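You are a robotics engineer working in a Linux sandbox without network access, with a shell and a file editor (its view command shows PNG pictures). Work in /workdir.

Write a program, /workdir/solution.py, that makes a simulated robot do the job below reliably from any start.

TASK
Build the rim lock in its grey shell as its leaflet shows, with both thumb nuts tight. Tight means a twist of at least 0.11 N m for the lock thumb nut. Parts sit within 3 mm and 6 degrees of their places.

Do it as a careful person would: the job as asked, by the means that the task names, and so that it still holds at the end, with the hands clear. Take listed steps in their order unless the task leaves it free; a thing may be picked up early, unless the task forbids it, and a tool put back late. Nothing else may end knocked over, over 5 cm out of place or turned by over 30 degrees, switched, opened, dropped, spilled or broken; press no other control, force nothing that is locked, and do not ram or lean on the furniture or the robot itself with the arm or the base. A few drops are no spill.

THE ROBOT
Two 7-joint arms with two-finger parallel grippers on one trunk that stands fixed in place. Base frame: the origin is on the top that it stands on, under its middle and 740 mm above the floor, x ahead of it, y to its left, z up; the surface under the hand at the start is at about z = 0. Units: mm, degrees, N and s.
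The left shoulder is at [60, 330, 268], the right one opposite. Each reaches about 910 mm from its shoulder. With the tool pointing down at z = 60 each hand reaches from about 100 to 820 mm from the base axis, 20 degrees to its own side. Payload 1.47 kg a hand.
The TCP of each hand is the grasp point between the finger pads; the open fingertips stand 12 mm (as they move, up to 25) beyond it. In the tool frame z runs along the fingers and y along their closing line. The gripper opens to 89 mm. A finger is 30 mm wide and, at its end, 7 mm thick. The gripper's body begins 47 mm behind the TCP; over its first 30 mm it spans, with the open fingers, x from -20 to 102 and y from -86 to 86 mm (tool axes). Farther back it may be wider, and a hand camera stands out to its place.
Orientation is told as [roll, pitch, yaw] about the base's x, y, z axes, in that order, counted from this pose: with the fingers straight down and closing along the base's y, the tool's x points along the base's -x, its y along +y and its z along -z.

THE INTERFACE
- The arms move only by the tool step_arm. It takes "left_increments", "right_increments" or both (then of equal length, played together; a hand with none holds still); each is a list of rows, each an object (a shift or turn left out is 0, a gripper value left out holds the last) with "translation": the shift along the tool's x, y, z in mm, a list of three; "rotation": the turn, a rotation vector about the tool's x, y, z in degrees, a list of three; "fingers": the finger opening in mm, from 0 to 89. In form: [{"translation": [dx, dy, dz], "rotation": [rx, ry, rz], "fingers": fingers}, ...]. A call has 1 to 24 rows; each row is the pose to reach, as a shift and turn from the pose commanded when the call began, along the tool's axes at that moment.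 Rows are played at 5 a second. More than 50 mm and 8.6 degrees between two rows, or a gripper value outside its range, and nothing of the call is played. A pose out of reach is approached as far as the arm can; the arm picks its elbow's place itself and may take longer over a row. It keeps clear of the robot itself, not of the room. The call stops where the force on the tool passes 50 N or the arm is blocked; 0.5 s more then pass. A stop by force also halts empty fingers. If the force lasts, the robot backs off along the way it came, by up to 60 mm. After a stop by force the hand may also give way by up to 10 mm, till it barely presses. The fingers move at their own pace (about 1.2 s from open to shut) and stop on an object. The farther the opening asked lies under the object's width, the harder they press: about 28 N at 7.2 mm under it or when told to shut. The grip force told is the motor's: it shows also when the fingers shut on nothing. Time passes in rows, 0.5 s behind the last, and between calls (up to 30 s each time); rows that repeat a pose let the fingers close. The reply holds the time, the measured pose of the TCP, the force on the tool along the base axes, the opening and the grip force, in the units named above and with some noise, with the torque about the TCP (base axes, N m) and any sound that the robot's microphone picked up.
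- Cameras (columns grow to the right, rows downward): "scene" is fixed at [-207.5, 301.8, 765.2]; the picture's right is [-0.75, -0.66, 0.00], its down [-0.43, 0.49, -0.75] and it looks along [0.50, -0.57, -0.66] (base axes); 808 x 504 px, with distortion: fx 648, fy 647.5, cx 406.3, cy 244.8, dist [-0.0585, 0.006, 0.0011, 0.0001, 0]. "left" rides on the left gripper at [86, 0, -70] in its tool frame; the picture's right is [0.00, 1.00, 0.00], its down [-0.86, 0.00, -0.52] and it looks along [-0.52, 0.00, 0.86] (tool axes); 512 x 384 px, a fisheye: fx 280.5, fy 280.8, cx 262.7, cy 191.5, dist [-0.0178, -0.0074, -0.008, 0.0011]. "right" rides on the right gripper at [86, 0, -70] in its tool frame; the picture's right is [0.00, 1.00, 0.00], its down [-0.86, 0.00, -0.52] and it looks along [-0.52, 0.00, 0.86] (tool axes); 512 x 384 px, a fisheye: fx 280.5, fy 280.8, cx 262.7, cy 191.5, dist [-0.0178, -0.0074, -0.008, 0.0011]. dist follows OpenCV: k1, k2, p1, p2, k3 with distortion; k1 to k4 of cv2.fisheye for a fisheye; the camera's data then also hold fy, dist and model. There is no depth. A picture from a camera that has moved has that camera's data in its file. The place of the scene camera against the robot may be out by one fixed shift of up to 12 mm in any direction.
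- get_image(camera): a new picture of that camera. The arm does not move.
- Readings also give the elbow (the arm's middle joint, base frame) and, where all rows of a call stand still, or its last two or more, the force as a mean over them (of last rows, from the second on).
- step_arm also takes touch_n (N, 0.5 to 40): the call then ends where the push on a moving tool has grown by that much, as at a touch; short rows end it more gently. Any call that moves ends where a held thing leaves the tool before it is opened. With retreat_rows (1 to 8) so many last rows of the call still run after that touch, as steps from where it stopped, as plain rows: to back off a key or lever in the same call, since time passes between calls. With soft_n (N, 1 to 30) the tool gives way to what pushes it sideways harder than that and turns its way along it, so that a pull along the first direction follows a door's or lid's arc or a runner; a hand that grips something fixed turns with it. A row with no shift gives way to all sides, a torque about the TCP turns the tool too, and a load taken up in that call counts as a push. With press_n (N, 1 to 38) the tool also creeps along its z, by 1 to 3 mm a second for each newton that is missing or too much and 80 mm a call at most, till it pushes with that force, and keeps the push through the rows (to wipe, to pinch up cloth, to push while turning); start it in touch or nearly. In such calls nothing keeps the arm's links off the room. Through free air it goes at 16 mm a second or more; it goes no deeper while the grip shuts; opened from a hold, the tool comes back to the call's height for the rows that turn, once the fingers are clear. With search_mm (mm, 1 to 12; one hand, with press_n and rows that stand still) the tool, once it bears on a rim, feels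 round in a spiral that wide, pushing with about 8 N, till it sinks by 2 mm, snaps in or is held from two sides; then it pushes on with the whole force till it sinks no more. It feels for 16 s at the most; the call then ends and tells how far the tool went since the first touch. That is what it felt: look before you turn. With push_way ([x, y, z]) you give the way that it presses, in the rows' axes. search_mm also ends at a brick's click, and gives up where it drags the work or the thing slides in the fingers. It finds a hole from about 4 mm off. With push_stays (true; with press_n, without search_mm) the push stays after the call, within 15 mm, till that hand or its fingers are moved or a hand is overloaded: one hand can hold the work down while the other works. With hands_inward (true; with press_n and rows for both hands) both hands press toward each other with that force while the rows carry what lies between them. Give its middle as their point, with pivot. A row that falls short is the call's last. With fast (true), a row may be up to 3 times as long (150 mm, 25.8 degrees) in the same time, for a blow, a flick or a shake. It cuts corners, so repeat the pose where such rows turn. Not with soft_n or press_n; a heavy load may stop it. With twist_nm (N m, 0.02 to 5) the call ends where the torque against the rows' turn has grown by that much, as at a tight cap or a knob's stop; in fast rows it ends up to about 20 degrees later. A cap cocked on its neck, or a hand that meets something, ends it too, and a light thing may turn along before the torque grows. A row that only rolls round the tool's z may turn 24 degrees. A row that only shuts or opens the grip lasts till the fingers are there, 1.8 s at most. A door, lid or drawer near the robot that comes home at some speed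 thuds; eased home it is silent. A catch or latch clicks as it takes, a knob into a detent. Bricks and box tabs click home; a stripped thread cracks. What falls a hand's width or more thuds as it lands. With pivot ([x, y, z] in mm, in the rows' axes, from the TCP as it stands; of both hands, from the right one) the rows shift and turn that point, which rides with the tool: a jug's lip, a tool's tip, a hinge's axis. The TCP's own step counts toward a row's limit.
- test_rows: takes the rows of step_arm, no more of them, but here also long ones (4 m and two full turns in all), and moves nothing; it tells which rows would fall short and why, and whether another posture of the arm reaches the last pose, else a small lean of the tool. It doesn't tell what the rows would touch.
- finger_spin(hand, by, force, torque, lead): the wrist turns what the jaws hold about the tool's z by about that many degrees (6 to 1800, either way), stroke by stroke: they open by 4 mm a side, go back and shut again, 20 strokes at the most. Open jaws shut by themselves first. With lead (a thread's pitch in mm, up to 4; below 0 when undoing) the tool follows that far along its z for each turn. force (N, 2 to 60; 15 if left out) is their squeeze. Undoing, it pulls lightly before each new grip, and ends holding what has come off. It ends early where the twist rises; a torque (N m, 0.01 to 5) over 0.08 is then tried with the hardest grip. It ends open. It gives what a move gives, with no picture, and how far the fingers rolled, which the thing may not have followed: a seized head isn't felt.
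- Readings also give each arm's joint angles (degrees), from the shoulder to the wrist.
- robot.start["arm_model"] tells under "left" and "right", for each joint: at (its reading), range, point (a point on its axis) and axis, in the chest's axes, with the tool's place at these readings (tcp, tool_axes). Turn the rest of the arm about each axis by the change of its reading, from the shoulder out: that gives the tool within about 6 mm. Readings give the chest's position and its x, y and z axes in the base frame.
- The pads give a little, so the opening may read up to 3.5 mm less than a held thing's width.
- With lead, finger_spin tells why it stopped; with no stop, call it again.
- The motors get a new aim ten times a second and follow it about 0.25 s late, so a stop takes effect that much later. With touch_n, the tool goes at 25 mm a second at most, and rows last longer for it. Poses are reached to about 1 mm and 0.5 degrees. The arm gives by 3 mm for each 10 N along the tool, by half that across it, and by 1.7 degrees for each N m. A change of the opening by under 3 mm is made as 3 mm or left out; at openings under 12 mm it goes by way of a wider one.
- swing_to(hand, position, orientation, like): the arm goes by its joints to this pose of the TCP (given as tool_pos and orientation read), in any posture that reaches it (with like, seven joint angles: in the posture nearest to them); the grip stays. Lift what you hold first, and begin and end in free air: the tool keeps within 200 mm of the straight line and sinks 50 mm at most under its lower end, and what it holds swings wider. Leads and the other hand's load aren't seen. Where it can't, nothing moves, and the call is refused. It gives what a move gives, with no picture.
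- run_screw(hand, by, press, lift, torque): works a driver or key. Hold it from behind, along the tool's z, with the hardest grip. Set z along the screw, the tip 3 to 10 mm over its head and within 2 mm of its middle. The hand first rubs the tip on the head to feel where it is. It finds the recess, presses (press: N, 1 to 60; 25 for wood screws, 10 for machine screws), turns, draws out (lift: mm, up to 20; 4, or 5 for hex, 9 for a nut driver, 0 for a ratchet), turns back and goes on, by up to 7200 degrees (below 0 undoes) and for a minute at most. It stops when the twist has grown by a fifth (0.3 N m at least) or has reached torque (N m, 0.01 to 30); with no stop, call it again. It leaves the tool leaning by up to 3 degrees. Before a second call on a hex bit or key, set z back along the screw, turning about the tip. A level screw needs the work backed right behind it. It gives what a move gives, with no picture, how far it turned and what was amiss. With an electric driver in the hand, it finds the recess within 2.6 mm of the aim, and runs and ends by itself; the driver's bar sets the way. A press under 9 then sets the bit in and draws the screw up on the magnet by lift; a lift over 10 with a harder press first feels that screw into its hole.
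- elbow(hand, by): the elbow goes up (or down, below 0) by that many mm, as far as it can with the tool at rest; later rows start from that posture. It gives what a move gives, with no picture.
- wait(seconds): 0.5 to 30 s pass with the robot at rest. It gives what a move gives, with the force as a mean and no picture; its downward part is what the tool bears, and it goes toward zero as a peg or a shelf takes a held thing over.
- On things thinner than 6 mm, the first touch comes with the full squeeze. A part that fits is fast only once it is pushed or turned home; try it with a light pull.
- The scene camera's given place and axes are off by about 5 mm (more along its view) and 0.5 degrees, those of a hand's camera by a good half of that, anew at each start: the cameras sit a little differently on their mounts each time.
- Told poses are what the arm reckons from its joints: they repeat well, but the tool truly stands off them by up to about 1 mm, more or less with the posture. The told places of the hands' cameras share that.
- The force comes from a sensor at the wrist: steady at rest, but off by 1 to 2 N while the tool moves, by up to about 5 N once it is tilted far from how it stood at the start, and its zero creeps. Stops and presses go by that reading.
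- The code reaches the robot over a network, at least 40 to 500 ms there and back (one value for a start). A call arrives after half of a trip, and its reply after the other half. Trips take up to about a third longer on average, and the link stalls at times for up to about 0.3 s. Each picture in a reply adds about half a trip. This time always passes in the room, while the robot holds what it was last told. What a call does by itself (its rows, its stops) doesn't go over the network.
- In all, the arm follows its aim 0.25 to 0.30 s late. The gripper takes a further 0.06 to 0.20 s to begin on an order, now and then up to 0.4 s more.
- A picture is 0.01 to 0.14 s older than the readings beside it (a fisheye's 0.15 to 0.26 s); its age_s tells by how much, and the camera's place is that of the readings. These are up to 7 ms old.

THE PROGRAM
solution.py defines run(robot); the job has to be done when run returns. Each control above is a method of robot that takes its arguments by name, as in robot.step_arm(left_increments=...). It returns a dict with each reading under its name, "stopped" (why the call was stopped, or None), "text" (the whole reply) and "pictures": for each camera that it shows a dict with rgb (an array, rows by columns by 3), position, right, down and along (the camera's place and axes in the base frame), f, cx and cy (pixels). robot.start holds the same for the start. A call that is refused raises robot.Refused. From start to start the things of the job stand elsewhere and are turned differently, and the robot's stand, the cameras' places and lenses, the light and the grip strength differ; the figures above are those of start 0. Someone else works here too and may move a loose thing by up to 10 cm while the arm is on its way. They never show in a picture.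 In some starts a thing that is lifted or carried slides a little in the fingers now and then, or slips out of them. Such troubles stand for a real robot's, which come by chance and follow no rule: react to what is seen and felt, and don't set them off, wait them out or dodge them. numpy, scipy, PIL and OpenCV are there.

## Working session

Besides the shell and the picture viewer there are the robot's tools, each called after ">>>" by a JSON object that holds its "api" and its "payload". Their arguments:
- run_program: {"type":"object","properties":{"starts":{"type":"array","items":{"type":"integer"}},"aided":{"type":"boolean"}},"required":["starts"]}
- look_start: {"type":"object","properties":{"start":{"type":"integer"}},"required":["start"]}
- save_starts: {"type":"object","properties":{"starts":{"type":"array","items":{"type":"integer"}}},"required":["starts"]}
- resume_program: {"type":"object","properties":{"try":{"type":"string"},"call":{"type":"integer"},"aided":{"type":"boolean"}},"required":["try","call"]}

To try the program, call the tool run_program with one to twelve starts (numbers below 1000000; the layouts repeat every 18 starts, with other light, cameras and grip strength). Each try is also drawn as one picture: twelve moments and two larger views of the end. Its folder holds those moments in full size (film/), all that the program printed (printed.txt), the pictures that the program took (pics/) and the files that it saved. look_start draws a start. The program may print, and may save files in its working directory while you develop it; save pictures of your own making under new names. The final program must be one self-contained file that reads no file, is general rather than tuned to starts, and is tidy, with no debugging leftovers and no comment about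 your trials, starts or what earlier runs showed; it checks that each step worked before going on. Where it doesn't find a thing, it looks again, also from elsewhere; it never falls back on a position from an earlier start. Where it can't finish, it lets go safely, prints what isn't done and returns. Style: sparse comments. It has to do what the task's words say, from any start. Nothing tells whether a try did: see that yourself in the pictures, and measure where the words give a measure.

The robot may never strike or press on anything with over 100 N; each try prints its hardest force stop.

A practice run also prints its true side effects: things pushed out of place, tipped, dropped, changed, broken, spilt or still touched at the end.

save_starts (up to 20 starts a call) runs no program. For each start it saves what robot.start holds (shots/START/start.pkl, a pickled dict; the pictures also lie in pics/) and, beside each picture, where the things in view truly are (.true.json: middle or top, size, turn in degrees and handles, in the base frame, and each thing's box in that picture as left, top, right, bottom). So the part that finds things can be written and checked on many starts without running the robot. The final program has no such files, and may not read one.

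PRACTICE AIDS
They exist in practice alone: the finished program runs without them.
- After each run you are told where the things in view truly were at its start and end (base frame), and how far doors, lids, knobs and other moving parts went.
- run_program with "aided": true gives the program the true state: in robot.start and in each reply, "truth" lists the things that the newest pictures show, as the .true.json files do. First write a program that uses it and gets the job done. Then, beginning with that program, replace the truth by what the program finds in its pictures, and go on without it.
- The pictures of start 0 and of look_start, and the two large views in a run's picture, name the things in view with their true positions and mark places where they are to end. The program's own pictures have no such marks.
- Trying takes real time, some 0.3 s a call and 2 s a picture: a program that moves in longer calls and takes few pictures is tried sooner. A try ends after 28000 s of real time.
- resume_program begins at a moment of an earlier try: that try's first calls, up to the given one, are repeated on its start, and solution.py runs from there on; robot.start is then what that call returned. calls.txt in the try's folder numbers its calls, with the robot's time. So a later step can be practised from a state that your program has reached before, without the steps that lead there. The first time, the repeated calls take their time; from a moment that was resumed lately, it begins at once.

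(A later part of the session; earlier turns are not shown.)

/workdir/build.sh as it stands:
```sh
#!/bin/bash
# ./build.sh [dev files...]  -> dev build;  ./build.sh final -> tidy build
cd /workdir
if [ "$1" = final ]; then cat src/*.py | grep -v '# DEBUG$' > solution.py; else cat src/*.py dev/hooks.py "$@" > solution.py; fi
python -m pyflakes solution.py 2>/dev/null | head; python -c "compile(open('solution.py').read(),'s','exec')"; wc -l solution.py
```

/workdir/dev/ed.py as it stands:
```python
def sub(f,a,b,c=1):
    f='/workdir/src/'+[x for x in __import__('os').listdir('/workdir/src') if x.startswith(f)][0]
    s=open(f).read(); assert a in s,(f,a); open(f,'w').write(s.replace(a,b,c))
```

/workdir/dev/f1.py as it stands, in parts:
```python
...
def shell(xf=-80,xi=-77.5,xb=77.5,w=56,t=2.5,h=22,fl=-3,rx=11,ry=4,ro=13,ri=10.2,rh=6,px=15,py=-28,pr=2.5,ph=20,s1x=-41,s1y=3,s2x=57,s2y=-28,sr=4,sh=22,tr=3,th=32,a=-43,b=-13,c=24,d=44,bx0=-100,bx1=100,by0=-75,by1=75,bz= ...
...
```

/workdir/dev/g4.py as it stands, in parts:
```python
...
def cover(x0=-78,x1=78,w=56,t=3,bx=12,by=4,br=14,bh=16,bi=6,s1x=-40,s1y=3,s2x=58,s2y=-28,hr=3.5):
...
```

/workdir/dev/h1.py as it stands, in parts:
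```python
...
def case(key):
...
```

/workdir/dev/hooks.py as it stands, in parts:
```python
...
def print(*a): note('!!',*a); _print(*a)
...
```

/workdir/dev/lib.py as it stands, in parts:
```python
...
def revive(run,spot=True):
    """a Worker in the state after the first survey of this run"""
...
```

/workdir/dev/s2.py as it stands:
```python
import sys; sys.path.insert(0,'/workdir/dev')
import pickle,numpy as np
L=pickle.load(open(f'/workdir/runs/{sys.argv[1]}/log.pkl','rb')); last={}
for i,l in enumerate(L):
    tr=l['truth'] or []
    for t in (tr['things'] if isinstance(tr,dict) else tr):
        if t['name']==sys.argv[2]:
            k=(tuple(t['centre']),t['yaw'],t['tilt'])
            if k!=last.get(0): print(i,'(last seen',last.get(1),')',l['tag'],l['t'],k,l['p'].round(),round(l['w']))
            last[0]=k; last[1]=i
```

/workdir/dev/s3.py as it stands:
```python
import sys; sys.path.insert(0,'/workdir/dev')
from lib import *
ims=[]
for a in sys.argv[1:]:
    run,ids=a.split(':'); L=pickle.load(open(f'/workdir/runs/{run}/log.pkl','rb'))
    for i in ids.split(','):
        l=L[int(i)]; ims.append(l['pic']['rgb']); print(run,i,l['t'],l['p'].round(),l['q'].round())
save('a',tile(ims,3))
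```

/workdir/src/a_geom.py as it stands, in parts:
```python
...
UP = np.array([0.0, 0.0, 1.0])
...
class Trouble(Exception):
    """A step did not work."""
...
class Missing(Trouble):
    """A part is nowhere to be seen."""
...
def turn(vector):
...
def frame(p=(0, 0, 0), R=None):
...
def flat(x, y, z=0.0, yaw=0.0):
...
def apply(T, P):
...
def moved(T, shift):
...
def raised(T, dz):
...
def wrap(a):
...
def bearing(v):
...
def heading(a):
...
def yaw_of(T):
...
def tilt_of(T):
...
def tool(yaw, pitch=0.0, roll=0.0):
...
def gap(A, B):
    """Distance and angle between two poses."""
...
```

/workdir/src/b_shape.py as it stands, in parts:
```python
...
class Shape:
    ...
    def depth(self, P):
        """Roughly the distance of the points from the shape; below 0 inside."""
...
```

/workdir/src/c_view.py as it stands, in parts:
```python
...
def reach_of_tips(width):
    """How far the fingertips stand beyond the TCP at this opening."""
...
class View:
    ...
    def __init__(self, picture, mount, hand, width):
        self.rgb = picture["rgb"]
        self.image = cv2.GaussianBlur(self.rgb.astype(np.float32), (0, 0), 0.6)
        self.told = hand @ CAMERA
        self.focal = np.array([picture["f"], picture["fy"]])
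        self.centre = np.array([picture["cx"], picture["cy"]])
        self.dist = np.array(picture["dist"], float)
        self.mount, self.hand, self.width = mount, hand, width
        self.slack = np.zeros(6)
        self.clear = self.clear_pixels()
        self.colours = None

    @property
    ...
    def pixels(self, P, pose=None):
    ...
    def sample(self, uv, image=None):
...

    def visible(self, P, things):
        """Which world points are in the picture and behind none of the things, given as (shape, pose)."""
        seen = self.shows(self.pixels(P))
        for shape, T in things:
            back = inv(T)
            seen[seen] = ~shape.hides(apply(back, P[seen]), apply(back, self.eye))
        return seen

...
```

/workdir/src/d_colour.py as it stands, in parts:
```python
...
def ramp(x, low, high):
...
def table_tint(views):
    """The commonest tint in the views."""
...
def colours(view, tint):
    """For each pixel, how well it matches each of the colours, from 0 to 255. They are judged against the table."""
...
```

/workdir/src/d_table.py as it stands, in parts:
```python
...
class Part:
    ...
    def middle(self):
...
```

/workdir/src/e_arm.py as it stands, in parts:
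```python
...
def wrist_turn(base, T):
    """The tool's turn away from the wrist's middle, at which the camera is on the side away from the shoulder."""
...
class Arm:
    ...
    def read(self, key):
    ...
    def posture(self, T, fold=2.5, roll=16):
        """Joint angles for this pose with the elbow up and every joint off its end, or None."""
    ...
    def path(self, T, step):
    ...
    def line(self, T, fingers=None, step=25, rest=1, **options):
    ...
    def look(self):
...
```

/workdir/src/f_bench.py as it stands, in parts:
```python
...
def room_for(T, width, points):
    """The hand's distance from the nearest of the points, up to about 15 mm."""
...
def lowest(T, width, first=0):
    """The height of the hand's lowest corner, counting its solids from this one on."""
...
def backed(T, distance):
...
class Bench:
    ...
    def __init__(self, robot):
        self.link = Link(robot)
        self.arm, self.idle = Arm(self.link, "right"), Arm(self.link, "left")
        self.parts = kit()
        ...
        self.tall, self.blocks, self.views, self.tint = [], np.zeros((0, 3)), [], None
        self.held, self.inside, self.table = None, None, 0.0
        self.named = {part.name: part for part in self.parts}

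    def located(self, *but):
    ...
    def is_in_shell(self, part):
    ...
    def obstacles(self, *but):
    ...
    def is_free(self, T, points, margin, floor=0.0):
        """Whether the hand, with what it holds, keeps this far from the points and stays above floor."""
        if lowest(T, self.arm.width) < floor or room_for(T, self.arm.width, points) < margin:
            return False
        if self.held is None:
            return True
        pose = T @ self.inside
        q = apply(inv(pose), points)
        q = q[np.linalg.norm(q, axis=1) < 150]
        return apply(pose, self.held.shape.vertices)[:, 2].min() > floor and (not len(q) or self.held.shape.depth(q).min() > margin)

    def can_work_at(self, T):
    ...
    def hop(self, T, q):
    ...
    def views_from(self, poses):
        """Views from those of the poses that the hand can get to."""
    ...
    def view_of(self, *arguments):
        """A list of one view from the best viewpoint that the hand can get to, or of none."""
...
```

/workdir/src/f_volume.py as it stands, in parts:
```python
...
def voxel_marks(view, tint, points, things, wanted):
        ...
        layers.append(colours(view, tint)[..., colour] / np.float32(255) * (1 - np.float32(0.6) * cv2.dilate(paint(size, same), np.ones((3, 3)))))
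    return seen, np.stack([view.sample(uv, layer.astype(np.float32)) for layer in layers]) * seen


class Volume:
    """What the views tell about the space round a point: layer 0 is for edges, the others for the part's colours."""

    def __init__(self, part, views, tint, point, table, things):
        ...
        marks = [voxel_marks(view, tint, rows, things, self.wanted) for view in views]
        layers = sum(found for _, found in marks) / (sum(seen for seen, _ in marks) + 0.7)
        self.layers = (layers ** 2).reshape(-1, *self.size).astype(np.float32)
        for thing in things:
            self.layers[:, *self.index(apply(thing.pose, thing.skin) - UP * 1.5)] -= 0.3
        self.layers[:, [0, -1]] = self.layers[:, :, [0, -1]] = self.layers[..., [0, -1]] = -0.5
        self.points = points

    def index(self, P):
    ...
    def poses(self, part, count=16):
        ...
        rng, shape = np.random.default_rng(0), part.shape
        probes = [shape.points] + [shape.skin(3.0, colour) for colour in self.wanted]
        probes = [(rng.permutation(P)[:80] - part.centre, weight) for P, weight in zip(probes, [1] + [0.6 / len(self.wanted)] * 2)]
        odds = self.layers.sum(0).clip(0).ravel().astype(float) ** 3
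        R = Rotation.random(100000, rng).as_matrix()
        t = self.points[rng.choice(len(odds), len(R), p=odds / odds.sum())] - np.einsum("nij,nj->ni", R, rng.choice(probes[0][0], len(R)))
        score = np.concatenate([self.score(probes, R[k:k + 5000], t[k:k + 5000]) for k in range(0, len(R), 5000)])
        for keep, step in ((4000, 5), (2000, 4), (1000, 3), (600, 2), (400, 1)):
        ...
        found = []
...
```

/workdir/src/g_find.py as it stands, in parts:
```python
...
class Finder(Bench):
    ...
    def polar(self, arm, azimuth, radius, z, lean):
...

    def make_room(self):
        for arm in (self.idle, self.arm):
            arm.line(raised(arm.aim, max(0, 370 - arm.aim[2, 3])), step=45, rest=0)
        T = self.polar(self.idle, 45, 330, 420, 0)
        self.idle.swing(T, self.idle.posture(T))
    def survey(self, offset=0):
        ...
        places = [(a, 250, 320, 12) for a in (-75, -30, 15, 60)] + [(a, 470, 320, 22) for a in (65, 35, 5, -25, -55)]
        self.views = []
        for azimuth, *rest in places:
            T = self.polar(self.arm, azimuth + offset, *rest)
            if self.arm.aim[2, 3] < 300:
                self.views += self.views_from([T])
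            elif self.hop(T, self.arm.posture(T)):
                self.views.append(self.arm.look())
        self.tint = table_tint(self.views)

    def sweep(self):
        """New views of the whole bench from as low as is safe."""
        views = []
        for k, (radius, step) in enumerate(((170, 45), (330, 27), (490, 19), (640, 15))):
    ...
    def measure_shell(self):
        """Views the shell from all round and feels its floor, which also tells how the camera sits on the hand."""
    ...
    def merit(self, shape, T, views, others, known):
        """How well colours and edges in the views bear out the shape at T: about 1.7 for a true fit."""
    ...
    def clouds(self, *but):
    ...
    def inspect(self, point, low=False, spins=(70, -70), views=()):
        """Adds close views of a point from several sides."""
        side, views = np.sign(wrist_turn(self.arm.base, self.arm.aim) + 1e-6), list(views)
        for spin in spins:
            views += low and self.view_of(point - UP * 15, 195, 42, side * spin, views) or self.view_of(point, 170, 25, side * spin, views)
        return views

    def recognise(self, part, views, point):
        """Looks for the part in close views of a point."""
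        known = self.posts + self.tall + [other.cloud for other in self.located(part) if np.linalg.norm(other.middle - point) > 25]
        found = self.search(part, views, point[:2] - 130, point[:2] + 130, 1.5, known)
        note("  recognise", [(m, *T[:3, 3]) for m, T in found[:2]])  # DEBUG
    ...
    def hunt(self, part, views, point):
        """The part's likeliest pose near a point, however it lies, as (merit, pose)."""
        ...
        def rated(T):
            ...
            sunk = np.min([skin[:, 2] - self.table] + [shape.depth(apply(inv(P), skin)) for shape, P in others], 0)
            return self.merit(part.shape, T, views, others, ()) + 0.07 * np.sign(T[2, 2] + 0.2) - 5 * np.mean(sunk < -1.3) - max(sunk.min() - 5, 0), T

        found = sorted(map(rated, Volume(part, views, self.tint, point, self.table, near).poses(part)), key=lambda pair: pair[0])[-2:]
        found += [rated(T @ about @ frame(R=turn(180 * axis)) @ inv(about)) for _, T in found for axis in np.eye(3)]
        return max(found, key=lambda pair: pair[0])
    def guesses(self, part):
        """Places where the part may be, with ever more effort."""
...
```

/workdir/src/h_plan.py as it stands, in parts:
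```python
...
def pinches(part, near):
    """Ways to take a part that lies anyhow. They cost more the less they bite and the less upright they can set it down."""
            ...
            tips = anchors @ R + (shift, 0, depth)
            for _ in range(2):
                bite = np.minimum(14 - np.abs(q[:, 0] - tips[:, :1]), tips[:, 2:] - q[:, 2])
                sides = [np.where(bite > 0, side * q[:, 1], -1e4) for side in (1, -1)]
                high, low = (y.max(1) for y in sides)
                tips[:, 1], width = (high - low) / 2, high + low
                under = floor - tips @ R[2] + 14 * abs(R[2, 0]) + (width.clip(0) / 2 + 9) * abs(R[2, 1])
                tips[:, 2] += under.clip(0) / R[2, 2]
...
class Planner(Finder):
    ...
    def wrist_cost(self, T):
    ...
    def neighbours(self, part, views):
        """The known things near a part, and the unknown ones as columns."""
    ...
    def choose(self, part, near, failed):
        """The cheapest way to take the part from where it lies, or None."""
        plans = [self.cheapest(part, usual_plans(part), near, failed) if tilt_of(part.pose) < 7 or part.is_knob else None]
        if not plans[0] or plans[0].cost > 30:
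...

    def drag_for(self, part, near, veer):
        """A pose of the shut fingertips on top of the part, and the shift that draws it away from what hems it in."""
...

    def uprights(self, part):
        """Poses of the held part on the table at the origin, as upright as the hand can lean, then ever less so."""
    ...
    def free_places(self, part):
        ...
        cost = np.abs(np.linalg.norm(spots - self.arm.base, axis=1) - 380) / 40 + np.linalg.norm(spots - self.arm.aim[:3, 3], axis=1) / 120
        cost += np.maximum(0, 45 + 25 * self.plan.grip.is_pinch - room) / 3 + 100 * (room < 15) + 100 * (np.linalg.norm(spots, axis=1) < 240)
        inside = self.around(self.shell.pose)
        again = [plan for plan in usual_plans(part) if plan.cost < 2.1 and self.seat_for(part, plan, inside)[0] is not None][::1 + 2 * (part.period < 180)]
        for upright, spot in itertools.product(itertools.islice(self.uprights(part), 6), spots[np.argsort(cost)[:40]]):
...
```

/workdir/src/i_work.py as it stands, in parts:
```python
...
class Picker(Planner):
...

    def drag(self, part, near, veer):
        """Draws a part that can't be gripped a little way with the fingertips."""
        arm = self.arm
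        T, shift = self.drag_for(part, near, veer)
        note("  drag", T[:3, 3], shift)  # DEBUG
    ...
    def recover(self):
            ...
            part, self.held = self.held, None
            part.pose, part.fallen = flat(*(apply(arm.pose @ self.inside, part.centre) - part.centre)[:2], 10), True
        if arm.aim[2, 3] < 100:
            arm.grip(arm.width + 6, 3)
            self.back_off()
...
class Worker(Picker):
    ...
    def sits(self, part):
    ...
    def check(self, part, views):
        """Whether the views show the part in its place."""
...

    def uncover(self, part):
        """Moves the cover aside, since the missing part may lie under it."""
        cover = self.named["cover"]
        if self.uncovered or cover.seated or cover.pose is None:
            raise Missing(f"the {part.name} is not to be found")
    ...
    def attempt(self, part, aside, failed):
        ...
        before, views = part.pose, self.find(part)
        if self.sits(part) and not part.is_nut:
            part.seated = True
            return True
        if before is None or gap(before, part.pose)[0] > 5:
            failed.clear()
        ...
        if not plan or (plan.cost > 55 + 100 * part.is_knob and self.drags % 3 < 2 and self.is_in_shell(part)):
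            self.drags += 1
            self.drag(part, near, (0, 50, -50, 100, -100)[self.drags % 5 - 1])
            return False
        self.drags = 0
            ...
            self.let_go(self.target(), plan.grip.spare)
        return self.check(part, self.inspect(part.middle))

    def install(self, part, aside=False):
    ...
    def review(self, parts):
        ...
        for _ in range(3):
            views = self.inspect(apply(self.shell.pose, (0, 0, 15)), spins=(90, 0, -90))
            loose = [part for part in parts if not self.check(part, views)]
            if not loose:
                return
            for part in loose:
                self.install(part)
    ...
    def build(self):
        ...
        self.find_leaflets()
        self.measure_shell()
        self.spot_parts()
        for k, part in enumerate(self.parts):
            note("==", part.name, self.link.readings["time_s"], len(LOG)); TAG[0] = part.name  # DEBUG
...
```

```bash
cd /workdir && python dev/s2.py 023_start2 "dead bolt" | head -6; python dev/s2.py 023_start8 "dead bolt" | head -6; python dev/s3.py 023_start2:22,23 023_start8:22,23; sed -n 1,400p runs/023_start8/calls.txt | awk 'NR>=68 && NR<=84' | cut -c1-150
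```

```text
0 (last seen None )  10.5 ((463.0, -216.0, 9.0), 107.0, 0) [ 124. -571.  320.] 89
23 (last seen 22 ) dead bolt 160.2 ((471.0, -308.0, 9.0), 103.0, 0) [ 458. -203.   95.] 89
28 (last seen 27 ) dead bolt 196.0 ((470.0, -308.0, 9.0), 103.0, 0) [ 476. -335.   28.] 28
29 (last seen 28 ) dead bolt 199.7 ((470.0, -308.0, 57.0), 103.0, 0) [ 476. -335.   76.] 28
30 (last seen 29 ) dead bolt 222.2 ((536.0, -553.0, 9.0), -160.0, 0) [ 528. -567.   92.] 89
34 (last seen 33 ) dead bolt 269.7 ((319.0, -179.0, 35.0), -86.0, 90) [ 311. -202.  102.] 88
0 (last seen None )  10.5 ((268.0, 77.0, 9.0), 158.0, 0) [ 125. -572.  320.] 89
23 (last seen 22 ) dead bolt 154.7 ((322.0, 71.0, 9.0), 160.0, 0) [280.  71.  92.] 89
29 (last seen 28 ) dead bolt 206.1 ((319.0, -210.0, 36.0), -87.0, 90) [ 316. -219.  103.] 88
35 (last seen 34 ) dead bolt 285.5 ((163.0, -622.0, 9.0), 124.0, 0) [ 170. -622.  100.] 88
41 (last seen 40 ) dead bolt 328.8 ((162.0, -622.0, 9.0), 124.0, 0) [ 182. -650.   35.] 39
42 (last seen 41 ) dead bolt 343.8 ((322.0, -219.0, 70.0), -90.0, 0) [ 322. -185.   96.] 39
023_start2 22 140.0 [ 471. -244.   73.] [ 16.   6.  -4. 139.   0.  36.  84.]
023_start2 23 160.2 [ 458. -203.   95.] [ 15.   3.   3. 138.  -0.  39.  92.]
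023_start8 22 133.6 [300.  64.  79.] [ 56.  12.   2. 130.  -1.  39.  -8.]
023_start8 23 154.7 [280.  71.  92.] [ 57.   9.   4. 130.  -1.  40. -91.]
68 89.2 s step_arm
69 121.1 s swing_to
70 122.2 s wait
71 122.3 s get_image
72 127.0 s swing_to
73 128.1 s wait
74 128.3 s get_image
75 132.5 s swing_to
76 133.6 s wait
77 133.7 s get_image
78 135.6 s step_arm
79 137.4 s step_arm
80 140.3 s step_arm
81 141.4 s step_arm
82 142.5 s step_arm
83 143.6 s step_arm
84 145.5 s step_arm
```

View /workdir/v/a.png

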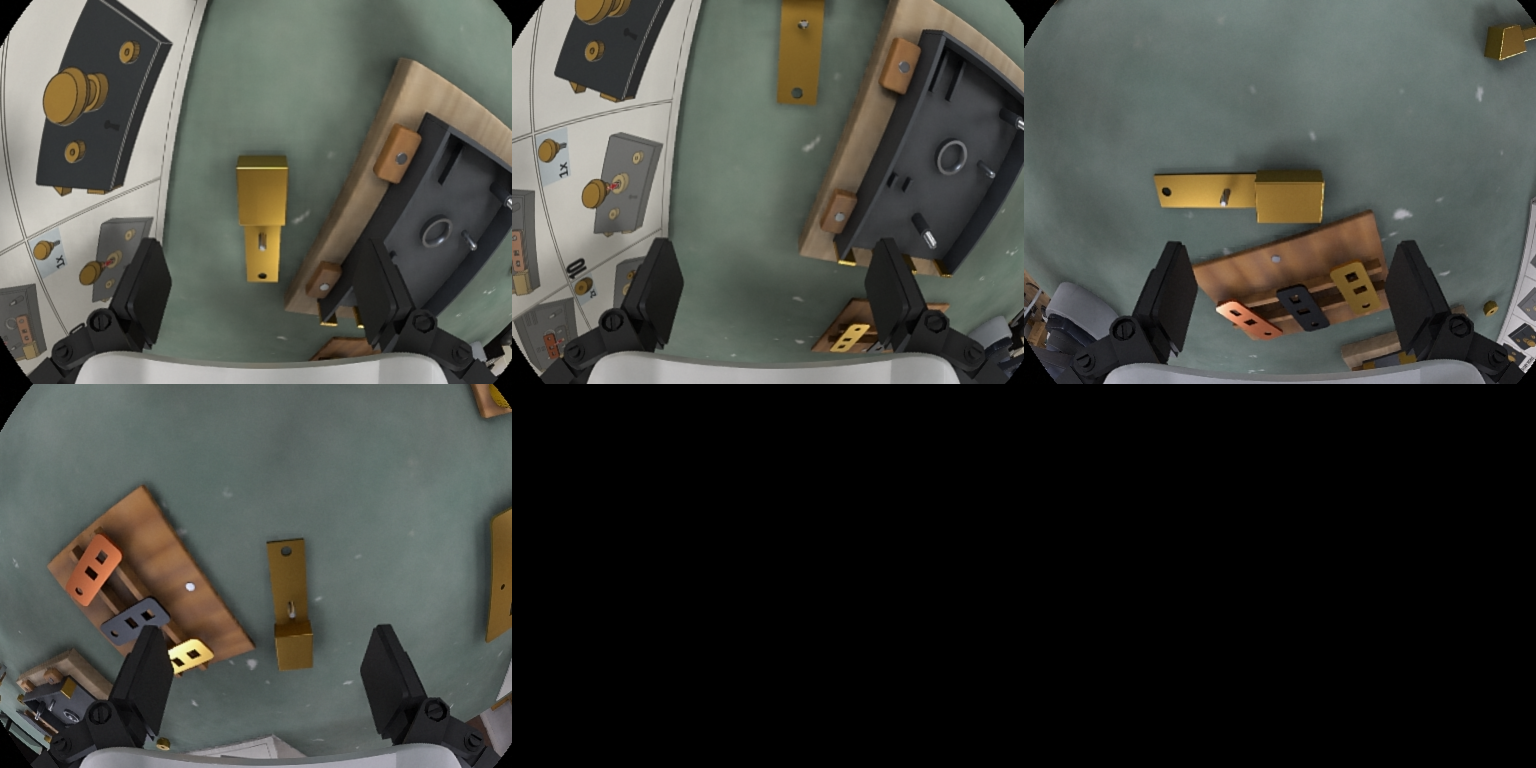

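```bash
cd /workdir && tail -14 runs/023_start4/calls.txt | cut -c1-200; tail -5 runs/023_start4/printed.txt | cut -c1-200; python - <<'E'
import sys; sys.path.insert(0,'dev')
from lib import *
L,w=revive('023_start4')
print(len(L)); 
for l in L[-3:]: print(l['p'],l['q'],l['t'])
pts=w.obstacles()
for z in (30,60,80,110,150):
  for yaw in (0,90,180,270):
    T=frame((189,148,z),tool(yaw)); print(z,yaw,round(room_for(T,89,pts),1),w.arm.posture(T),end=' | ')
  print()
print([ (p.name,p.middle.round()) for p in w.located()])
E
```

```text
145 250.4 s step_arm
146 251.4 s step_arm
147 253.6 s step_arm
148 255.1 s step_arm
149 256.1 s step_arm
150 263.8 s step_arm
151 267.9 s step_arm
152 268.9 s step_arm
153 270.8 s step_arm
154 274.0 s step_arm
155 275.9 s step_arm
156 277.6 s step_arm
157 279.6 s step_arm
158 280.6 s step_arm
                ~~~~~~~~~~^^^^^^^^^^^^
  File "solution.py", line 472, in table_tint
    return bins[list(np.unravel_index(ndimage.gaussian_filter(counts, 3).argmax(), counts.shape))] + 0.0025
                                                                                   ^^^^^^^^^^^^
AttributeError: 'int' object has no attribute 'shape'
spotted [] missing
40
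[ 335.9 -254.3  115.6] [ 14.8 -26.7   0.5 162.4   0.6  44.4  -0.5] 224.9
[ 355.3 -237.7  115.4] [ 17.  -21.    0.5 158.1   0.2  43.1 131.8] 229.5
[ 334.  -199.5  111.3] [ 26.9 -22.2  -2.  160.   -0.1  41.8  37.4] 242.0
30 0 15.0 [  74.89   23.      0.    122.92    0.     34.07 -105.11] | 30 90 15.0 None | 30 180 15.0 [ 74.92  23.01   0.   122.9    0.    34.08  74.91] | 30 270 15.0 [ 74.91  22.99   0.   122.94   0.    34.07 -15.1 ] | 
60 0 15.0 [  74.89   19.16    0.    122.52    0.     38.32 -105.11] | 60 90 15.0 None | 60 180 15.0 [ 74.92  19.17   0.   122.5    0.    38.33  74.91] | 60 270 15.0 [ 74.91  19.15   0.   122.54   0.    38.31 -15.1 ] | 
80 0 15.0 [  74.89   16.75    0.    122.03    0.     41.21 -105.11] | 80 90 15.0 None | 80 180 15.0 [ 74.91  16.77   0.   122.01   0.    41.21  74.91] | 80 270 15.0 [ 74.91  16.74   0.   122.05   0.    41.2  -15.1 ] | 
110 0 15.0 [  74.89   13.52    0.    120.77    0.     45.7  -105.11] | 110 90 15.0 None | 110 180 15.0 [ 74.91  13.53   0.   120.75  -0.    45.71  74.91] | 110 270 15.0 [ 74.91  13.51   0.   120.79   0.    45.7  -15.1 ] | 
150 0 15.0 [  74.89    9.84    0.    118.35    0.     51.81 -105.11] | 150 90 15.0 None | 150 180 15.0 [ 74.91   9.85   0.   118.33  -0.    51.81  74.91] | 150 270 15.0 [ 74.91   9.82   0.   118.37  -0.    51.81 -15.1 ] | 
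[('shell', array([ 349., -251.,   26.])), ('dead bolt', array([382.,  56.,   8.])), ('brass lever', array([315., -27.,  17.])), ('black lever', array([265., -32.,  17.])), ('copper lever', array([216., -27.,  17.])), ('latch bolt', array([424., -49.,   8.])), ('latch spring', array([ 297., -411.,    4.])), ('follower', array([ 437., -397.,    9.])), ('cover', array([ 390., -538.,   17.])), ('first thumb nut', array([ 243., -162.,    7.])), ('second thumb nut', array([ 210., -287.,    7.])), ('knob', array([ 162., -205.,   37.]))]
```

```bash
cd /workdir && cat > /tmp/e1.py <<'E'
import sys; sys.path.insert(0,'dev')
from ed import sub
sub('c_',"        self.colours = None\n","        self.colours = self.news = None\n")
sub('c_','''    def visible(self, P, things):''','''    def compare(self, old):
        """Marks the pixels that differ from an older view from the same place."""
        uv = np.dstack(np.meshgrid(*map(np.arange, self.clear.shape[::-1])))
        P = apply(self.pose, np.dstack([np.tan((uv - self.centre) / self.focal), np.ones(self.clear.shape)]) * 200)
        now, then = np.log(self.image + 12), np.log(old.sample(uv + old.pixels(P) - self.pixels(P)) + 12)
        now -= np.median((now - then)[self.clear > 0], 0)
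        change = np.maximum(now - cv2.dilate(then, np.ones((3, 3))), cv2.erode(then, np.ones((3, 3))) - now).max(2)
        self.news = cv2.dilate(cv2.medianBlur(((change - 0.03) / 0.1).clip(0, 1), 3), np.ones((3, 3))) * self.clear

    def visible(self, P, things):''')

# volume
sub('f_v','''    return seen, np.stack([view.sample(uv, layer.astype(np.float32)) for layer in layers]) * seen
''','''    layers.append(np.zeros(size) if view.news is None else view.news)
    return seen, np.stack([view.sample(uv, layer.astype(np.float32)) for layer in layers]) * seen


def novelty(skin, views, others):
    """Above 0 where a thing with this skin would explain what is new in the views, below 0 where nothing is new."""
    hits = area = new = 0.0
    for view in views:
        if view.news is not None:
            u, v = view.pixels(skin[view.visible(skin, others)]).round().astype(int).T
            body = np.zeros_like(view.clear)
            body[v, u] = 1
            body = cv2.morphologyEx(body, cv2.MORPH_CLOSE, np.ones((7, 7)))
            hits, area, new = hits + np.sum(view.news * body), area + body.sum(), new + np.sum(view.news * cv2.dilate(body, np.ones((31, 31))))
    return (2 * hits - 0.4 * (area + new)) / (area + new + 200)
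''')
sub('f_v','layer 0 is for edges, the others for the part\'s colours."""','a layer for edges, one for each colour and one for what is new."""')
sub('f_v','''        layers = sum(found for _, found in marks) / (sum(seen for seen, _ in marks) + 0.7)
        self.layers = (layers ** 2).reshape(-1, *self.size).astype(np.float32)
''','''        layers = sum(found for _, found in marks)
        compared = sum(seen * (view.news is not None) for view, (seen, _) in zip(views, marks))
        layers[:-1] /= sum(seen for seen, _ in marks) + 0.7
        layers[-1] = (layers[-1] / (compared + 0.3)) ** 1.5
        layers[:-1] *= np.where(compared > 1, 0.4 + 0.6 * layers[-1] ** 0.5, 1)
        self.layers = (layers ** 2).reshape(-1, *self.size).astype(np.float32)
''')
sub('f_v','''        probes = [shape.points] + [shape.skin(3.0, colour) for colour in self.wanted]
        probes = [(rng.permutation(P)[:80] - part.centre, weight) for P, weight in zip(probes, [1] + [0.6 / len(self.wanted)] * 2)]
''','''        probes = [(shape.points, 1), *((shape.skin(3.0, colour), 0.6 / len(self.wanted)) for colour in self.wanted), (part.skin, 0.5)]
        probes = [(rng.permutation(P)[:80] - part.centre, weight) for P, weight in probes]
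''')
sub('f_v','''        R = Rotation.random(100000, rng).as_matrix()
''','''        R = Rotation.random(100000, rng).as_matrix()
        R[::2] = turn(rng.uniform(0, 360, (50000, 1)) * UP) @ turn(rng.normal(0, 8, (50000, 3)) + rng.choice([0, 0, 180], (50000, 1)) * (1, 0, 0))
''')

# finder
sub('g_','''        self.views = []
        for azimuth, *rest in places:
            T = self.polar(self.arm, azimuth + offset, *rest)
            if self.arm.aim[2, 3] < 300:
                self.views += self.views_from([T])
            elif self.hop(T, self.arm.posture(T)):
                self.views.append(self.arm.look())
        self.tint = table_tint(self.views)
''','''        views = []
        self.withdraw(self.arm)
        for azimuth, *rest in places:
            T = self.polar(self.arm, azimuth + offset, *rest)
            if self.arm.aim[2, 3] < 300:
                views += self.views_from([T])
            elif self.hop(T, self.arm.posture(T)):
                views.append(self.arm.look())
        if len(views) < 5:
            raise Trouble("the bench can't be looked over")
        self.views, self.tint = views, table_tint(views)
''')
sub('g_','''    def make_room(self):
        for arm in (self.idle, self.arm):
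            arm.line(raised(arm.aim, max(0, 370 - arm.aim[2, 3])), step=45, rest=0)
''','''    def withdraw(self, arm):
        """Takes the hand straight up and away from the trunk."""
        arm.line(raised(arm.aim, max(0, 370 - arm.aim[2, 3])), step=45, rest=0)
        if arm is self.arm and bearing(arm.aim[:3, 3] - arm.base) > 50 and arm.aim[2, 3] > 300:
            arm.line(moved(arm.aim, (arm.base + heading(40) * 380 - arm.aim[:3, 3]) * (1, 1, 0)), step=45, rest=0)

    def make_room(self):
        self.withdraw(self.idle)
        self.withdraw(self.arm)
''')
sub('g_','''    def recognise(self, part, views, point):
        """Looks for the part in close views of a point."""
        known = self.posts + self.tall + [other.cloud for other in self.located(part) if np.linalg.norm(other.middle - point) > 25]
''','''    def portraits(self):
        """Views of the shell, from the same places each time, with what has changed since it was last in order."""
        if not self.stands:
            views = []
            for spin in (130, 45, -45, -130):
                views += self.view_of(self.shell.middle, 215, 25, spin, views)
            self.stands = [view.hand for view in views]
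        views = list(self.views_from(self.stands[::1 if wrist_turn(self.arm.base, self.arm.aim) > 0 else -1]))
        for view, old in itertools.product(views, self.record):
            if gap(view.hand, old.hand)[0] < 4:
                view.compare(old)
        return views

    def recognise(self, part, views, point):
        """Looks for the part in close views of a point."""
        known = self.clouds(part, *(other for other in self.parts if not other.seated and other.pose is not None and
                                    np.linalg.norm(other.middle - point) < 25))
''')
sub('g_','''            return self.merit(part.shape, T, views, others, ()) + 0.07 * np.sign(T[2, 2] + 0.2) - 5 * np.mean(sunk < -1.3) - max(sunk.min() - 5, 0), T

        found = sorted(map(rated, Volume(part, views, self.tint, point, self.table, near).poses(part)), key=lambda pair: pair[0])[-2:]
''','''            likely = 0.07 * np.sign(T[2, 2] + 0.2) - 5 * np.mean(sunk < -1.3) - max(sunk.min() - 5, 0)
            return self.merit(part.shape, T, views, others, ()) + novelty(skin, views, others) + likely, T

        seeds = Volume(part, views, self.tint, point, self.table, near).poses(part) + [T for T in [part.pose] if T is not None]
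        found = sorted(map(rated, seeds), key=lambda pair: pair[0])[-2:]
''')
sub('g_','''            for _ in range(2):
                views = self.inspect(point, part.is_knob)
                if not views or not self.recognise(part, views, point):
                    break
                if np.linalg.norm(part.middle - point) < 40:
''','''            views = self.portraits() if part.fallen and np.linalg.norm(point - self.shell.middle) < 170 else []
            for again in (False, True):
                views = self.inspect(point, part.is_knob, views=[view for view in views if view.news is not None])
                if not views or not self.recognise(part, views, point):
                    break
                if again or np.linalg.norm((part.middle - point)[:2]) < 40:
''')
sub('g_','''        side, views = np.sign(wrist_turn(self.arm.base, self.arm.aim) + 1e-6), list(views)
        for spin in spins:
            views += low and self.view_of(point - UP * 15, 195, 42, side * spin, views) or self.view_of(point, 170, 25, side * spin, views)
        return views
''','''        side, views = np.sign(wrist_turn(self.arm.base, self.arm.aim) + 1e-6), list(views)
        for spin in spins:
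            avoid = [view for view in views if view.news is None]
            views += low and self.view_of(point - UP * 15, 195, 42, side * spin, avoid) or self.view_of(point, 170, 25, side * spin, avoid)
        return views
''')
sub('f_b','''        self.held, self.inside, self.table = None, None, 0.0
''','''        self.held, self.inside, self.table = None, None, 0.0
        self.stands, self.record = [], []
''')
sub('f_b','''        if lowest(T, self.arm.width) < floor or room_for(T, self.arm.width, points) < margin:
            return False
        if self.held is None:
            return True
        pose = T @ self.inside
        q = apply(inv(pose), points)
        q = q[np.linalg.norm(q, axis=1) < 150]
        return apply(pose, self.held.shape.vertices)[:, 2].min() > floor and (not len(q) or self.held.shape.depth(q).min() > margin)
''','''        if lowest(T, self.arm.width) < floor or room_for(T, self.arm.width, points) < margin:
            return False
        if self.held is None:
            return True
        pose = T @ self.inside
        q = apply(inv(pose), points)
        q = q[np.linalg.norm(q, axis=1) < 150]
        return apply(pose, self.held.shape.vertices)[:, 2].min() > floor and (not len(q) or self.held.shape.depth(q).min() > margin)
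''')

# planner
sub('h_',"tilt_of(part.pose) < 7 or part.is_knob","tilt_of(part.pose) < 7 + part.tilts or part.is_knob")
sub('h_','''100 * (np.linalg.norm(spots, axis=1) < 240)
''','''100 * (np.linalg.norm(spots, axis=1) < 240)
        cost += np.maximum(0, np.degrees(np.arctan2(*(spots - self.arm.base).T[1::-1])) - 45)
''')
s=open('src/h_plan.py').read()
a,b=s.index('    def drag_for('),s.index('    def uprights(')
s=s[:a]+'''    def slides(self, part, near, whim):
        """Shifts that the part has room for, first those after which it is best gripped. whim is how much chance counts."""
        plans = sorted((plan for plan in pinches(part, near[:0]) if plan.span > 7), key=lambda plan: plan.cost)[:600]
        near = near[part.shape.depth(apply(inv(part.pose), near)) < 60]
        depths = functools.cache(lambda a, d: part.shape.depth(apply(inv(part.pose), near - heading(a) * d)))
        found = []
        for a in yaw_of(part.pose) + np.arange(0, 360, 45):
            for d in range(4, 30, 4):
                if depths(a, d).min(initial=0) < depths(0, 0).min(initial=0) - 1.5 and d > 4:
                    break
                pose = moved(part.pose, heading(a) * d)
                cost = next((plan.cost for plan in plans if room_for(pose @ plan.hold, plan.span + 5, near) > 0.5), 70) if d % 8 else 70
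                found.append((cost + 8 * ramp(depths(a, d), 14, 0).sum() / ramp(depths(0, 0), 14, 0).sum().clip(1) - d / 8, heading(a) * d))
        chance = np.random.default_rng(whim).uniform(0, 5 * whim, len(found))
        return [found[k][1] for k in np.argsort([cost for cost, _ in found] + chance)]

    def drag_for(self, part, near, whim):
        """A pose of the shut fingertips on top of the part, and the shift that draws it to where it can be gripped."""
        skin, near, poses = apply(part.pose, part.skin), near[near[:, 2] > part.bottom + 2], []
        for point, yaw, lean in itertools.product(np.random.default_rng(whim).permutation(skin)[:40], range(0, 360, 45), (0, 20)):
            R = tool(yaw_of(part.pose) + yaw, lean)
            q = (skin - point) @ R
            T = backed(frame(point, R), reach_of_tips(0) - q[(np.abs(q[:, 0]) < 14) & (np.abs(q[:, 1]) < 7), 2].min())
            room = room_for(backed(T, -1.5), 0, near)
            if room > 0:
                poses.append((np.linalg.norm(point - part.middle) / 10 + lean / 10 - 2 * min(room, 3) + self.wrist_cost(T), T))
        poses = [T for _, T in sorted(poses, key=lambda pair: pair[0])[:80] if self.can_work_at(T)]
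        for shift, T in itertools.product(self.slides(part, near, whim), poses):
            if all(room_for(moved(T, shift * share), 0, near) > 0 for share in (1, 0.5)):
                return T, shift
        raise Trouble(f"the {part.name} is out of reach")

'''+s[b:]
open('src/h_plan.py','w').write(s)

# worker
sub('i_','def drag(self, part, near, veer):','def drag(self, part, near, whim):')
sub('i_','self.drag_for(part, near, veer)','self.drag_for(part, near, whim)')
sub('i_','''            self.drags += 1
            self.drag(part, near, (0, 50, -50, 100, -100)[self.drags % 5 - 1])
''','''            self.drags += 1
            self.drag(part, near, self.drags - 1)
''')
sub('i_','''            part.pose, part.fallen = flat(*(apply(arm.pose @ self.inside, part.centre) - part.centre)[:2], 10), True
''','''            part.pose, part.fallen = flat(*(apply(arm.pose @ self.inside, part.centre) - part.centre)[:2], 10), True
            part.pose = raised(part.pose, (15 + 33 * part.is_knob) * self.is_in_shell(part))
''')
sub('i_','''    def uncover(self, part):''','''    def confirm(self, part):
        views = self.portraits()
        if self.check(part, views):
            self.record = views
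        return part.seated

    def uncover(self, part):''')
sub('i_',"if self.uncovered or cover.seated or cover.pose is None:","if self.uncovered or part.fallen or cover.seated or cover.pose is None:")
sub('i_','''        if self.sits(part) and not part.is_nut:
            part.seated = True
            return True
''','''        if self.sits(part) and not part.is_nut and self.confirm(part):
            return True
''')
sub('i_',"        return self.check(part, self.inspect(part.middle))\n","        return self.confirm(part)\n")
sub('i_','''            views = self.inspect(apply(self.shell.pose, (0, 0, 15)), spins=(90, 0, -90))
            loose = [part for part in parts if not self.check(part, views)]
            if not loose:
                return
''','''            loose = [part for part in parts if not self.check(part, self.record)]
            if not loose:
                return
            self.record = []
''')
sub('i_','''        self.measure_shell()
''','''        self.measure_shell()
        self.record = self.portraits()
''')
E
python /tmp/e1.py && cat src/a_geom.py | sed -n 1,101p
```

```text
"""Builds the rim lock: finds each part with the hand cameras, fits a shape to it and sets it in by sight and touch."""
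import functools
import itertools

import cv2
import numpy as np
from numpy.linalg import inv
from scipy import ndimage, spatial
from scipy.spatial.transform import Rotation

UP = np.array([0.0, 0.0, 1.0])
DOWN = np.diag([-1.0, 1.0, -1.0])


class Trouble(Exception):
    """A step did not work."""


class NoWay(Trouble):
    """The arm can't get there."""


class Missing(Trouble):
    """A part is nowhere to be seen."""


# ---------------------------------------------------------------- poses

def turn(vector):
    return Rotation.from_rotvec(vector, degrees=True).as_matrix()


def turn_vector(R):
    return Rotation.from_matrix(R[:3, :3]).as_rotvec(degrees=True)


def frame(p=(0, 0, 0), R=None):
    T = np.eye(4)
    T[:3, 3] = p
    if R is not None:
        T[:3, :3] = R
    return T


def flat(x, y, z=0.0, yaw=0.0):
    return frame((x, y, z), turn([0, 0, yaw]))


def twist(v):
    return frame(v[:3], turn(v[3:]))


def untwist(T):
    return np.r_[T[:3, 3], turn_vector(T)]


def apply(T, P):
    return np.asarray(P, float) @ T[:3, :3].T + T[:3, 3]


def moved(T, shift):
    return frame(T[:3, 3] + shift, T[:3, :3])


def raised(T, dz):
    return moved(T, UP * dz)


def wrap(a):
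    return (a + 180) % 360 - 180


def bearing(v):
    return np.degrees(np.arctan2(v[1], v[0]))


def heading(a):
    return np.array([np.cos(np.radians(a)), np.sin(np.radians(a)), 0.0])


def yaw_of(T):
    return bearing(T[:3, 0])


def tilt_of(T):
    return np.degrees(np.arccos(np.clip(T[2, 2], -1, 1)))


def tool(yaw, pitch=0.0, roll=0.0):
    return Rotation.from_euler("xyz", [roll, pitch, yaw], degrees=True).as_matrix() @ DOWN


def gap(A, B):
    """Distance and angle between two poses."""
    return np.linalg.norm(A[:3, 3] - B[:3, 3]), np.linalg.norm(turn_vector(inv(A) @ B))


def unit(v):
    return v / np.maximum(np.linalg.norm(v, axis=-1, keepdims=True), 1e-9)
```

```bash
cd /workdir && cat > /tmp/e2.py <<'E'
import sys; sys.path.insert(0,'dev')
from ed import sub
sub('i_','''            self.record = []
            for part in loose:
                self.install(part)
''','''            for part in loose:
                self.record = []
                self.install(part)
''')
sub('i_','''        if self.uncovered or part.fallen or cover.seated or cover.pose is None:
            raise Missing(f"the {part.name} is not to be found")
        self.uncovered, spot = True, cover.middle
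        self.install(cover, aside=True)
        part.pose = flat(*spot[:2])
''','''        if not (part.fallen or part is cover or cover.seated or cover.pose is None):
            spot = cover.middle
            self.install(cover, aside=True)
            part.pose = flat(*spot[:2])
''')
sub('i_',"    upset = uncovered = False\n","    upset = False\n")
sub('i_',"        failed, self.drags = [], 0\n","        failed, lost, self.drags = [], False, 0\n")
sub('i_','''            except Missing:
                self.uncover(part)
''','''            except Missing:
                if lost:
                    raise
                lost = True
                self.uncover(part)
''')
sub('g_','''        for point in self.guesses(part):
''','''        last = part.pose
        for point in self.guesses(part):
''')
sub('g_','''        raise Missing(f"the {part.name} is not to be found")
''','''        part.pose = last
        raise Missing(f"the {part.name} is not to be found")
''')
E
python /tmp/e2.py && python -u dev/h2.py 2 c 2>&1 | tail -12 | cut -c1-200
cat > /tmp/t.py <<'E'
import sys; sys.path.insert(0,'/workdir/dev')
from h1 import *
import lib; lib.true_list=lambda p:''
for key in '2','5':
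    w,part,views,tr=case(key); pt=np.array(tr['centre'])+(20,-15,0); w.clears_body=lambda *a:True
    m,part.pose=w.hunt(part,views,pt); near=w.neighbours(part,views); t=time.time()
    print(apply(inv(w.shell.pose),part.middle),tilt_of(part.pose),wrap(yaw_of(part.pose)-yaw_of(w.shell.pose)))
    S=w.slides(part,near[near[:,2]>part.bottom+2],0); print([ (w.shell.pose[:3,:3].T@s)[:2].round() for s in S[:6]],time.time()-t)
    T,s=w.drag_for(part,near,0); print((w.shell.pose[:3,:3].T@s).round(),apply(inv(w.shell.pose),T[:3,3]),time.time()-t)
E
python -u /tmp/t.py
```

```text
2 black lever [308.0, -242.0, 30.0] -90.0 32 found 1.38 [ 307. -242.   30.] -90 32 5s
(array([[  -0.  ,    1.  ,    0.  ,  318.34],
       [   1.  ,    0.  ,    0.  , -243.73],
       [   0.  ,    0.  ,   -1.  ,   61.53],
       [   0.  ,    0.  ,    0.  ,    1.  ]]), array([-14.12, -14.17,   0.  ]))
c copper lever [335.0, -340.0, 33.0] -96.0 40 found 1.92 [ 334. -340.   33.] -96 40 4s
  plan pinch 24.372812777687656 cost 31.66813569559941 span 24.82269287109375 opening 34.82269287109375 seat False
     choose 1s place 0s (array([ 156., -698.,    8.]), 0, 'tool lean', 16)
[ -8.32 -41.98   7.73] 31.950332077293744 -0.0560452309155437
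[array([ -0., -28.]), array([ 20., -20.]), array([-20., -20.]), array([ -0., -24.]), array([ 17., -17.]), array([ -0., -20.])] 26.322237491607666
[ 14. -14.   0.] [ -6.85 -30.92  39.69] 53.28095841407776
[-17.37 -40.75  17.25] 21.296363411284993 18.287139898806487
[array([13., 25.]), array([-9., 27.]), array([ 9., 18.]), array([-6., 19.]), array([ 5., 11.]), array([-25.,  13.])] 5.222557544708252
[13. 25.  0.] [-18.45 -43.2   49.17] 10.942967653274536
```

```bash
cd /workdir && cat > /tmp/e2.py <<'E'
import sys; sys.path.insert(0,'dev')
from ed import sub
sub('h_',"if depths(a, d).min(initial=0) < depths(0, 0).min(initial=0) - 1.5 and d > 4:","if np.sum(depths(a, d) < -0.2) > 1.5 * np.sum(depths(0, 0) < -0.2) + 3 and d > 4:")
sub('h_',"for d in range(4, 30, 4):","for d in range(4, 30, 2):")
sub('h_',"> 0.5), 70) if d % 8 else 70","> 0.5), 70) if d % 8 == 4 else 70")
E
python /tmp/e2.py; python -u /tmp/t.py;  sed -i 's/^SEED=0/SEED=1/' dev/y4.py; ./build.sh dev/y4.py
```

```text
[ -8.32 -41.98   7.73] 31.950332077293744 -0.0560452309155437
[array([28., -0.]), array([26., -0.]), array([24., -0.]), array([22., -0.]), array([20., -0.]), array([18., -0.])] 10.117574214935303
[28. -0.  0.] [-18.97 -39.99  38.77] 20.56951141357422
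[-17.37 -40.75  17.25] 21.296363411284993 18.287139898806487
[array([4., 1.]), array([ 4., -2.]), array([2., 4.]), array([-1.,  4.]), array([-4.,  2.]), array([-6., -2.])] 2.5361149311065674
[4. 1. 0.] [-18.45 -43.2   49.17] 5.421409368515015
2087 solution.py
```

>>> {"api": "run_program", "payload": {"starts": [0,2,4,5,7,8,9,12,13,14,15,16], "aided": true}}

```text
start 0: the simulator could not run this start; take another

start 2: the program ran to its end; ended at 3394 s after 1535 calls; force stops 0; side effects: none; picture: runs/024_start2/film.png
truly, at the start (base frame, mm): dead bolt middle [463.0, -216.0, 9.0], turned 107.0 degrees; brass lock lever middle [322.0, -33.0, 18.0], turned -88.0 degrees; black lock lever middle [266.0, -28.0, 18.0], turned -90.0 degrees; copper lock lever middle [215.0, -30.0, 18.0], turned -90.0 degrees; latch bolt middle [211.0, 122.0, 9.0], turned 147.0 degrees; lock follower middle [252.0, -354.0, 10.0], turned -141.0 degrees; latch spring middle [218.0, -297.0, 5.0], turned 170.0 degrees; lock cover middle [247.0, -556.0, 16.0], turned -5.0 degrees; door knob middle [460.0, -396.0, 38.0], turned 126.0 degrees; lock thumb nut middle [397.0, -615.0, 7.0], turned -155.0 degrees; lock thumb nut middle [138.0, -232.0, 7.0], turned 47.0 degrees; rim lock leaflet middle [626.0, -241.0, 133.0], turned -90.0 degrees
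truly, at the end (base frame, mm): dead bolt middle [322.0, -219.0, 31.0], turned -90.0 degrees; brass lock lever middle [321.0, -243.0, 27.0], turned -90.0 degrees; black lock lever middle [323.0, -243.0, 30.0], turned -90.0 degrees; copper lock lever middle [322.0, -243.0, 33.0], turned -90.0 degrees; latch bolt middle [379.0, -222.0, 31.0], turned -90.0 degrees; lock follower middle [361.0, -262.0, 32.0], turned -90.0 degrees; latch spring middle [384.0, -307.0, 27.0], turned 89.0 degrees; lock cover middle [351.0, -250.0, 50.0], turned -90.0 degrees; door knob middle [354.0, -262.0, 64.0], turned 179.0 degrees; lock thumb nut middle [322.0, -308.0, 52.0], turned 114.0 degrees; lock thumb nut middle [353.0, -210.0, 52.0], turned 30.0 degrees; rim lock leaflet middle [626.0, -241.0, 133.0], turned -90.0 degrees; black dimmer knob middle [225.0, 390.0, 17.0], turned -90.0 degrees
test drop; trying again
the brass lever is not between the fingers; trying again
the brass lever is not between the fingers; trying again
test drop; trying again
test drop; trying again
test drop; trying again
test drop; trying again
The lock is built and both thumb nuts are tight.

start 4: the simulator could not run this start; take another

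start 5: the simulator could not run this start; take another

start 7: the simulator could not run this start; take another

start 8: the simulator could not run this start; take another

start 9: the program ran to its end; ended at 1807 s after 1098 calls; force stops 0; side effects: none; picture: runs/024_start9/film.png
truly, at the start (base frame, mm): dead bolt middle [428.0, -48.0, 9.0], turned 29.0 degrees; brass lock lever middle [318.0, -222.0, 18.0], turned -79.0 degrees; black lock lever middle [259.0, -222.0, 18.0], turned -84.0 degrees; copper lock lever middle [211.0, -239.0, 18.0], turned -85.0 degrees; latch bolt middle [236.0, -108.0, 9.0], turned 76.0 degrees; lock follower middle [175.0, -475.0, 10.0], turned -33.0 degrees; latch spring middle [138.0, -545.0, 5.0], turned -167.0 degrees; lock cover middle [400.0, -675.0, 20.0], turned -90.0 degrees; door knob middle [56.0, -602.0, 38.0], turned -135.0 degrees; lock thumb nut middle [481.0, -725.0, 7.0], turned -95.0 degrees; lock thumb nut middle [216.0, -530.0, 7.0], turned -76.0 degrees; brass cover plate middle [390.0, 115.0, 20.0], turned -90.0 degrees; yellow dimmer knob middle [225.0, 86.0, 17.0], turned -90.0 degrees; blue dimmer knob middle [225.0, 138.0, 17.0], turned -90.0 degrees
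truly, at the end (base frame, mm): dead bolt middle [322.0, -419.0, 31.0], turned -90.0 degrees; brass lock lever middle [320.0, -443.0, 27.0], turned -87.0 degrees; black lock lever middle [321.0, -442.0, 30.0], turned -89.0 degrees; copper lock lever middle [322.0, -444.0, 33.0], turned -89.0 degrees; latch bolt middle [379.0, -423.0, 31.0], turned -90.0 degrees; lock follower middle [383.0, -454.0, 44.0], turned -70.0 degrees; latch spring middle [383.0, -506.0, 27.0], turned 89.0 degrees; lock cover middle [400.0, -675.0, 20.0], turned -90.0 degrees; door knob middle [56.0, -602.0, 38.0], turned -135.0 degrees; lock thumb nut middle [481.0, -725.0, 7.0], turned -95.0 degrees; lock thumb nut middle [216.0, -530.0, 7.0], turned -76.0 degrees; black dimmer knob middle [225.0, 190.0, 17.0], turned -90.0 degrees; blue dimmer knob middle [225.0, 138.0, 17.0], turned -90.0 degrees; yellow dimmer knob middle [225.0, 86.0, 17.0], turned -90.0 degrees; brass cover plate middle [390.0, 115.0, 20.0], turned -90.0 degrees; switch panel leaflet middle [619.0, 330.0, 133.0], turned -90.0 degrees
test drop; trying again
test drop; trying again
the fingers met something above the black lever; trying again
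the fingers met something above the black lever; trying again
test drop; trying again
test drop; trying again
Missing('the follower is not to be found')
Not in place: cover, first thumb nut, second thumb nut, knob.

start 12: the simulator could not run this start; take another

start 13: the simulator could not run this start; take another

start 14: the simulator could not run this start; take another

start 15: the simulator could not run this start; take another

start 16: the simulator could not run this start; take another
```

```bash
cd /workdir; ls runs | grep ^024; for d in runs/024_*; do echo $d $(ls $d | tr '\n' ' ') $(wc -l < $d/calls.txt 2>/dev/null); done; free -m; df -h /workdir /tmp | tail -2; ps aux --sort=-rss | head -5 | cut -c1-160
```

```text
024_start0
024_start12
024_start13
024_start14
024_start15
024_start16
024_start2
024_start4
024_start5
024_start7
024_start8
024_start9
runs/024_start0 notes.txt pics printed.txt solution.py
runs/024_start12 notes.txt pics printed.txt solution.py
runs/024_start13 notes.txt pics printed.txt solution.py
runs/024_start14 notes.txt pics printed.txt solution.py
runs/024_start15 notes.txt pics printed.txt solution.py
runs/024_start16 notes.txt pics printed.txt solution.py
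runs/024_start2 calls.txt film film.png log.pkl notes.txt pics printed.txt solution.py 1535
runs/024_start4 notes.txt pics printed.txt solution.py
runs/024_start5 notes.txt pics printed.txt solution.py
runs/024_start7 notes.txt pics printed.txt solution.py
runs/024_start8 notes.txt pics printed.txt solution.py
runs/024_start9 calls.txt film film.png log.pkl notes.txt pics printed.txt solution.py 1098
               total        used        free      shared  buff/cache   available
Mem:            3984         307        3742          13         117        3677
Swap:              0           0           0
/dev/vda        252G  8.9G   73G  11% /
/dev/vda        252G  8.9G   73G  11% /
USER       PID %CPU %MEM    VSZ   RSS TTY      STAT START   TIME COMMAND
root         1  0.4  0.3  66124 13844 ?        S<Ll Dec30   3:51 /process_api --firecracker-init --addr 0.0.0.0:2024 --max-ws-buffer-size 32768 --block-local-co
agent     3592  0.0  0.1   7112  4224 ?        R    03:26   0:00 ps aux --sort=-rss
agent      451  0.0  0.0   6148  3412 ?        Ss   Dec30   0:00 bash /dev/fd/3bash: runs/024_start0/calls.txt: No such file or directory
bash: runs/024_start12/calls.txt: No such file or directory
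bash: runs/024_start13/calls.txt: No such file or directory
bash: runs/024_start14/calls.txt: No such file or directory
bash: runs/024_start15/calls.txt: No such file or directory
bash: runs/024_start16/calls.txt: No such file or directory
bash: runs/024_start4/calls.txt: No such file or directory
bash: runs/024_start5/calls.txt: No such file or directory
bash: runs/024_start7/calls.txt: No such file or directory
bash: runs/024_start8/calls.txt: No such file or directory
```

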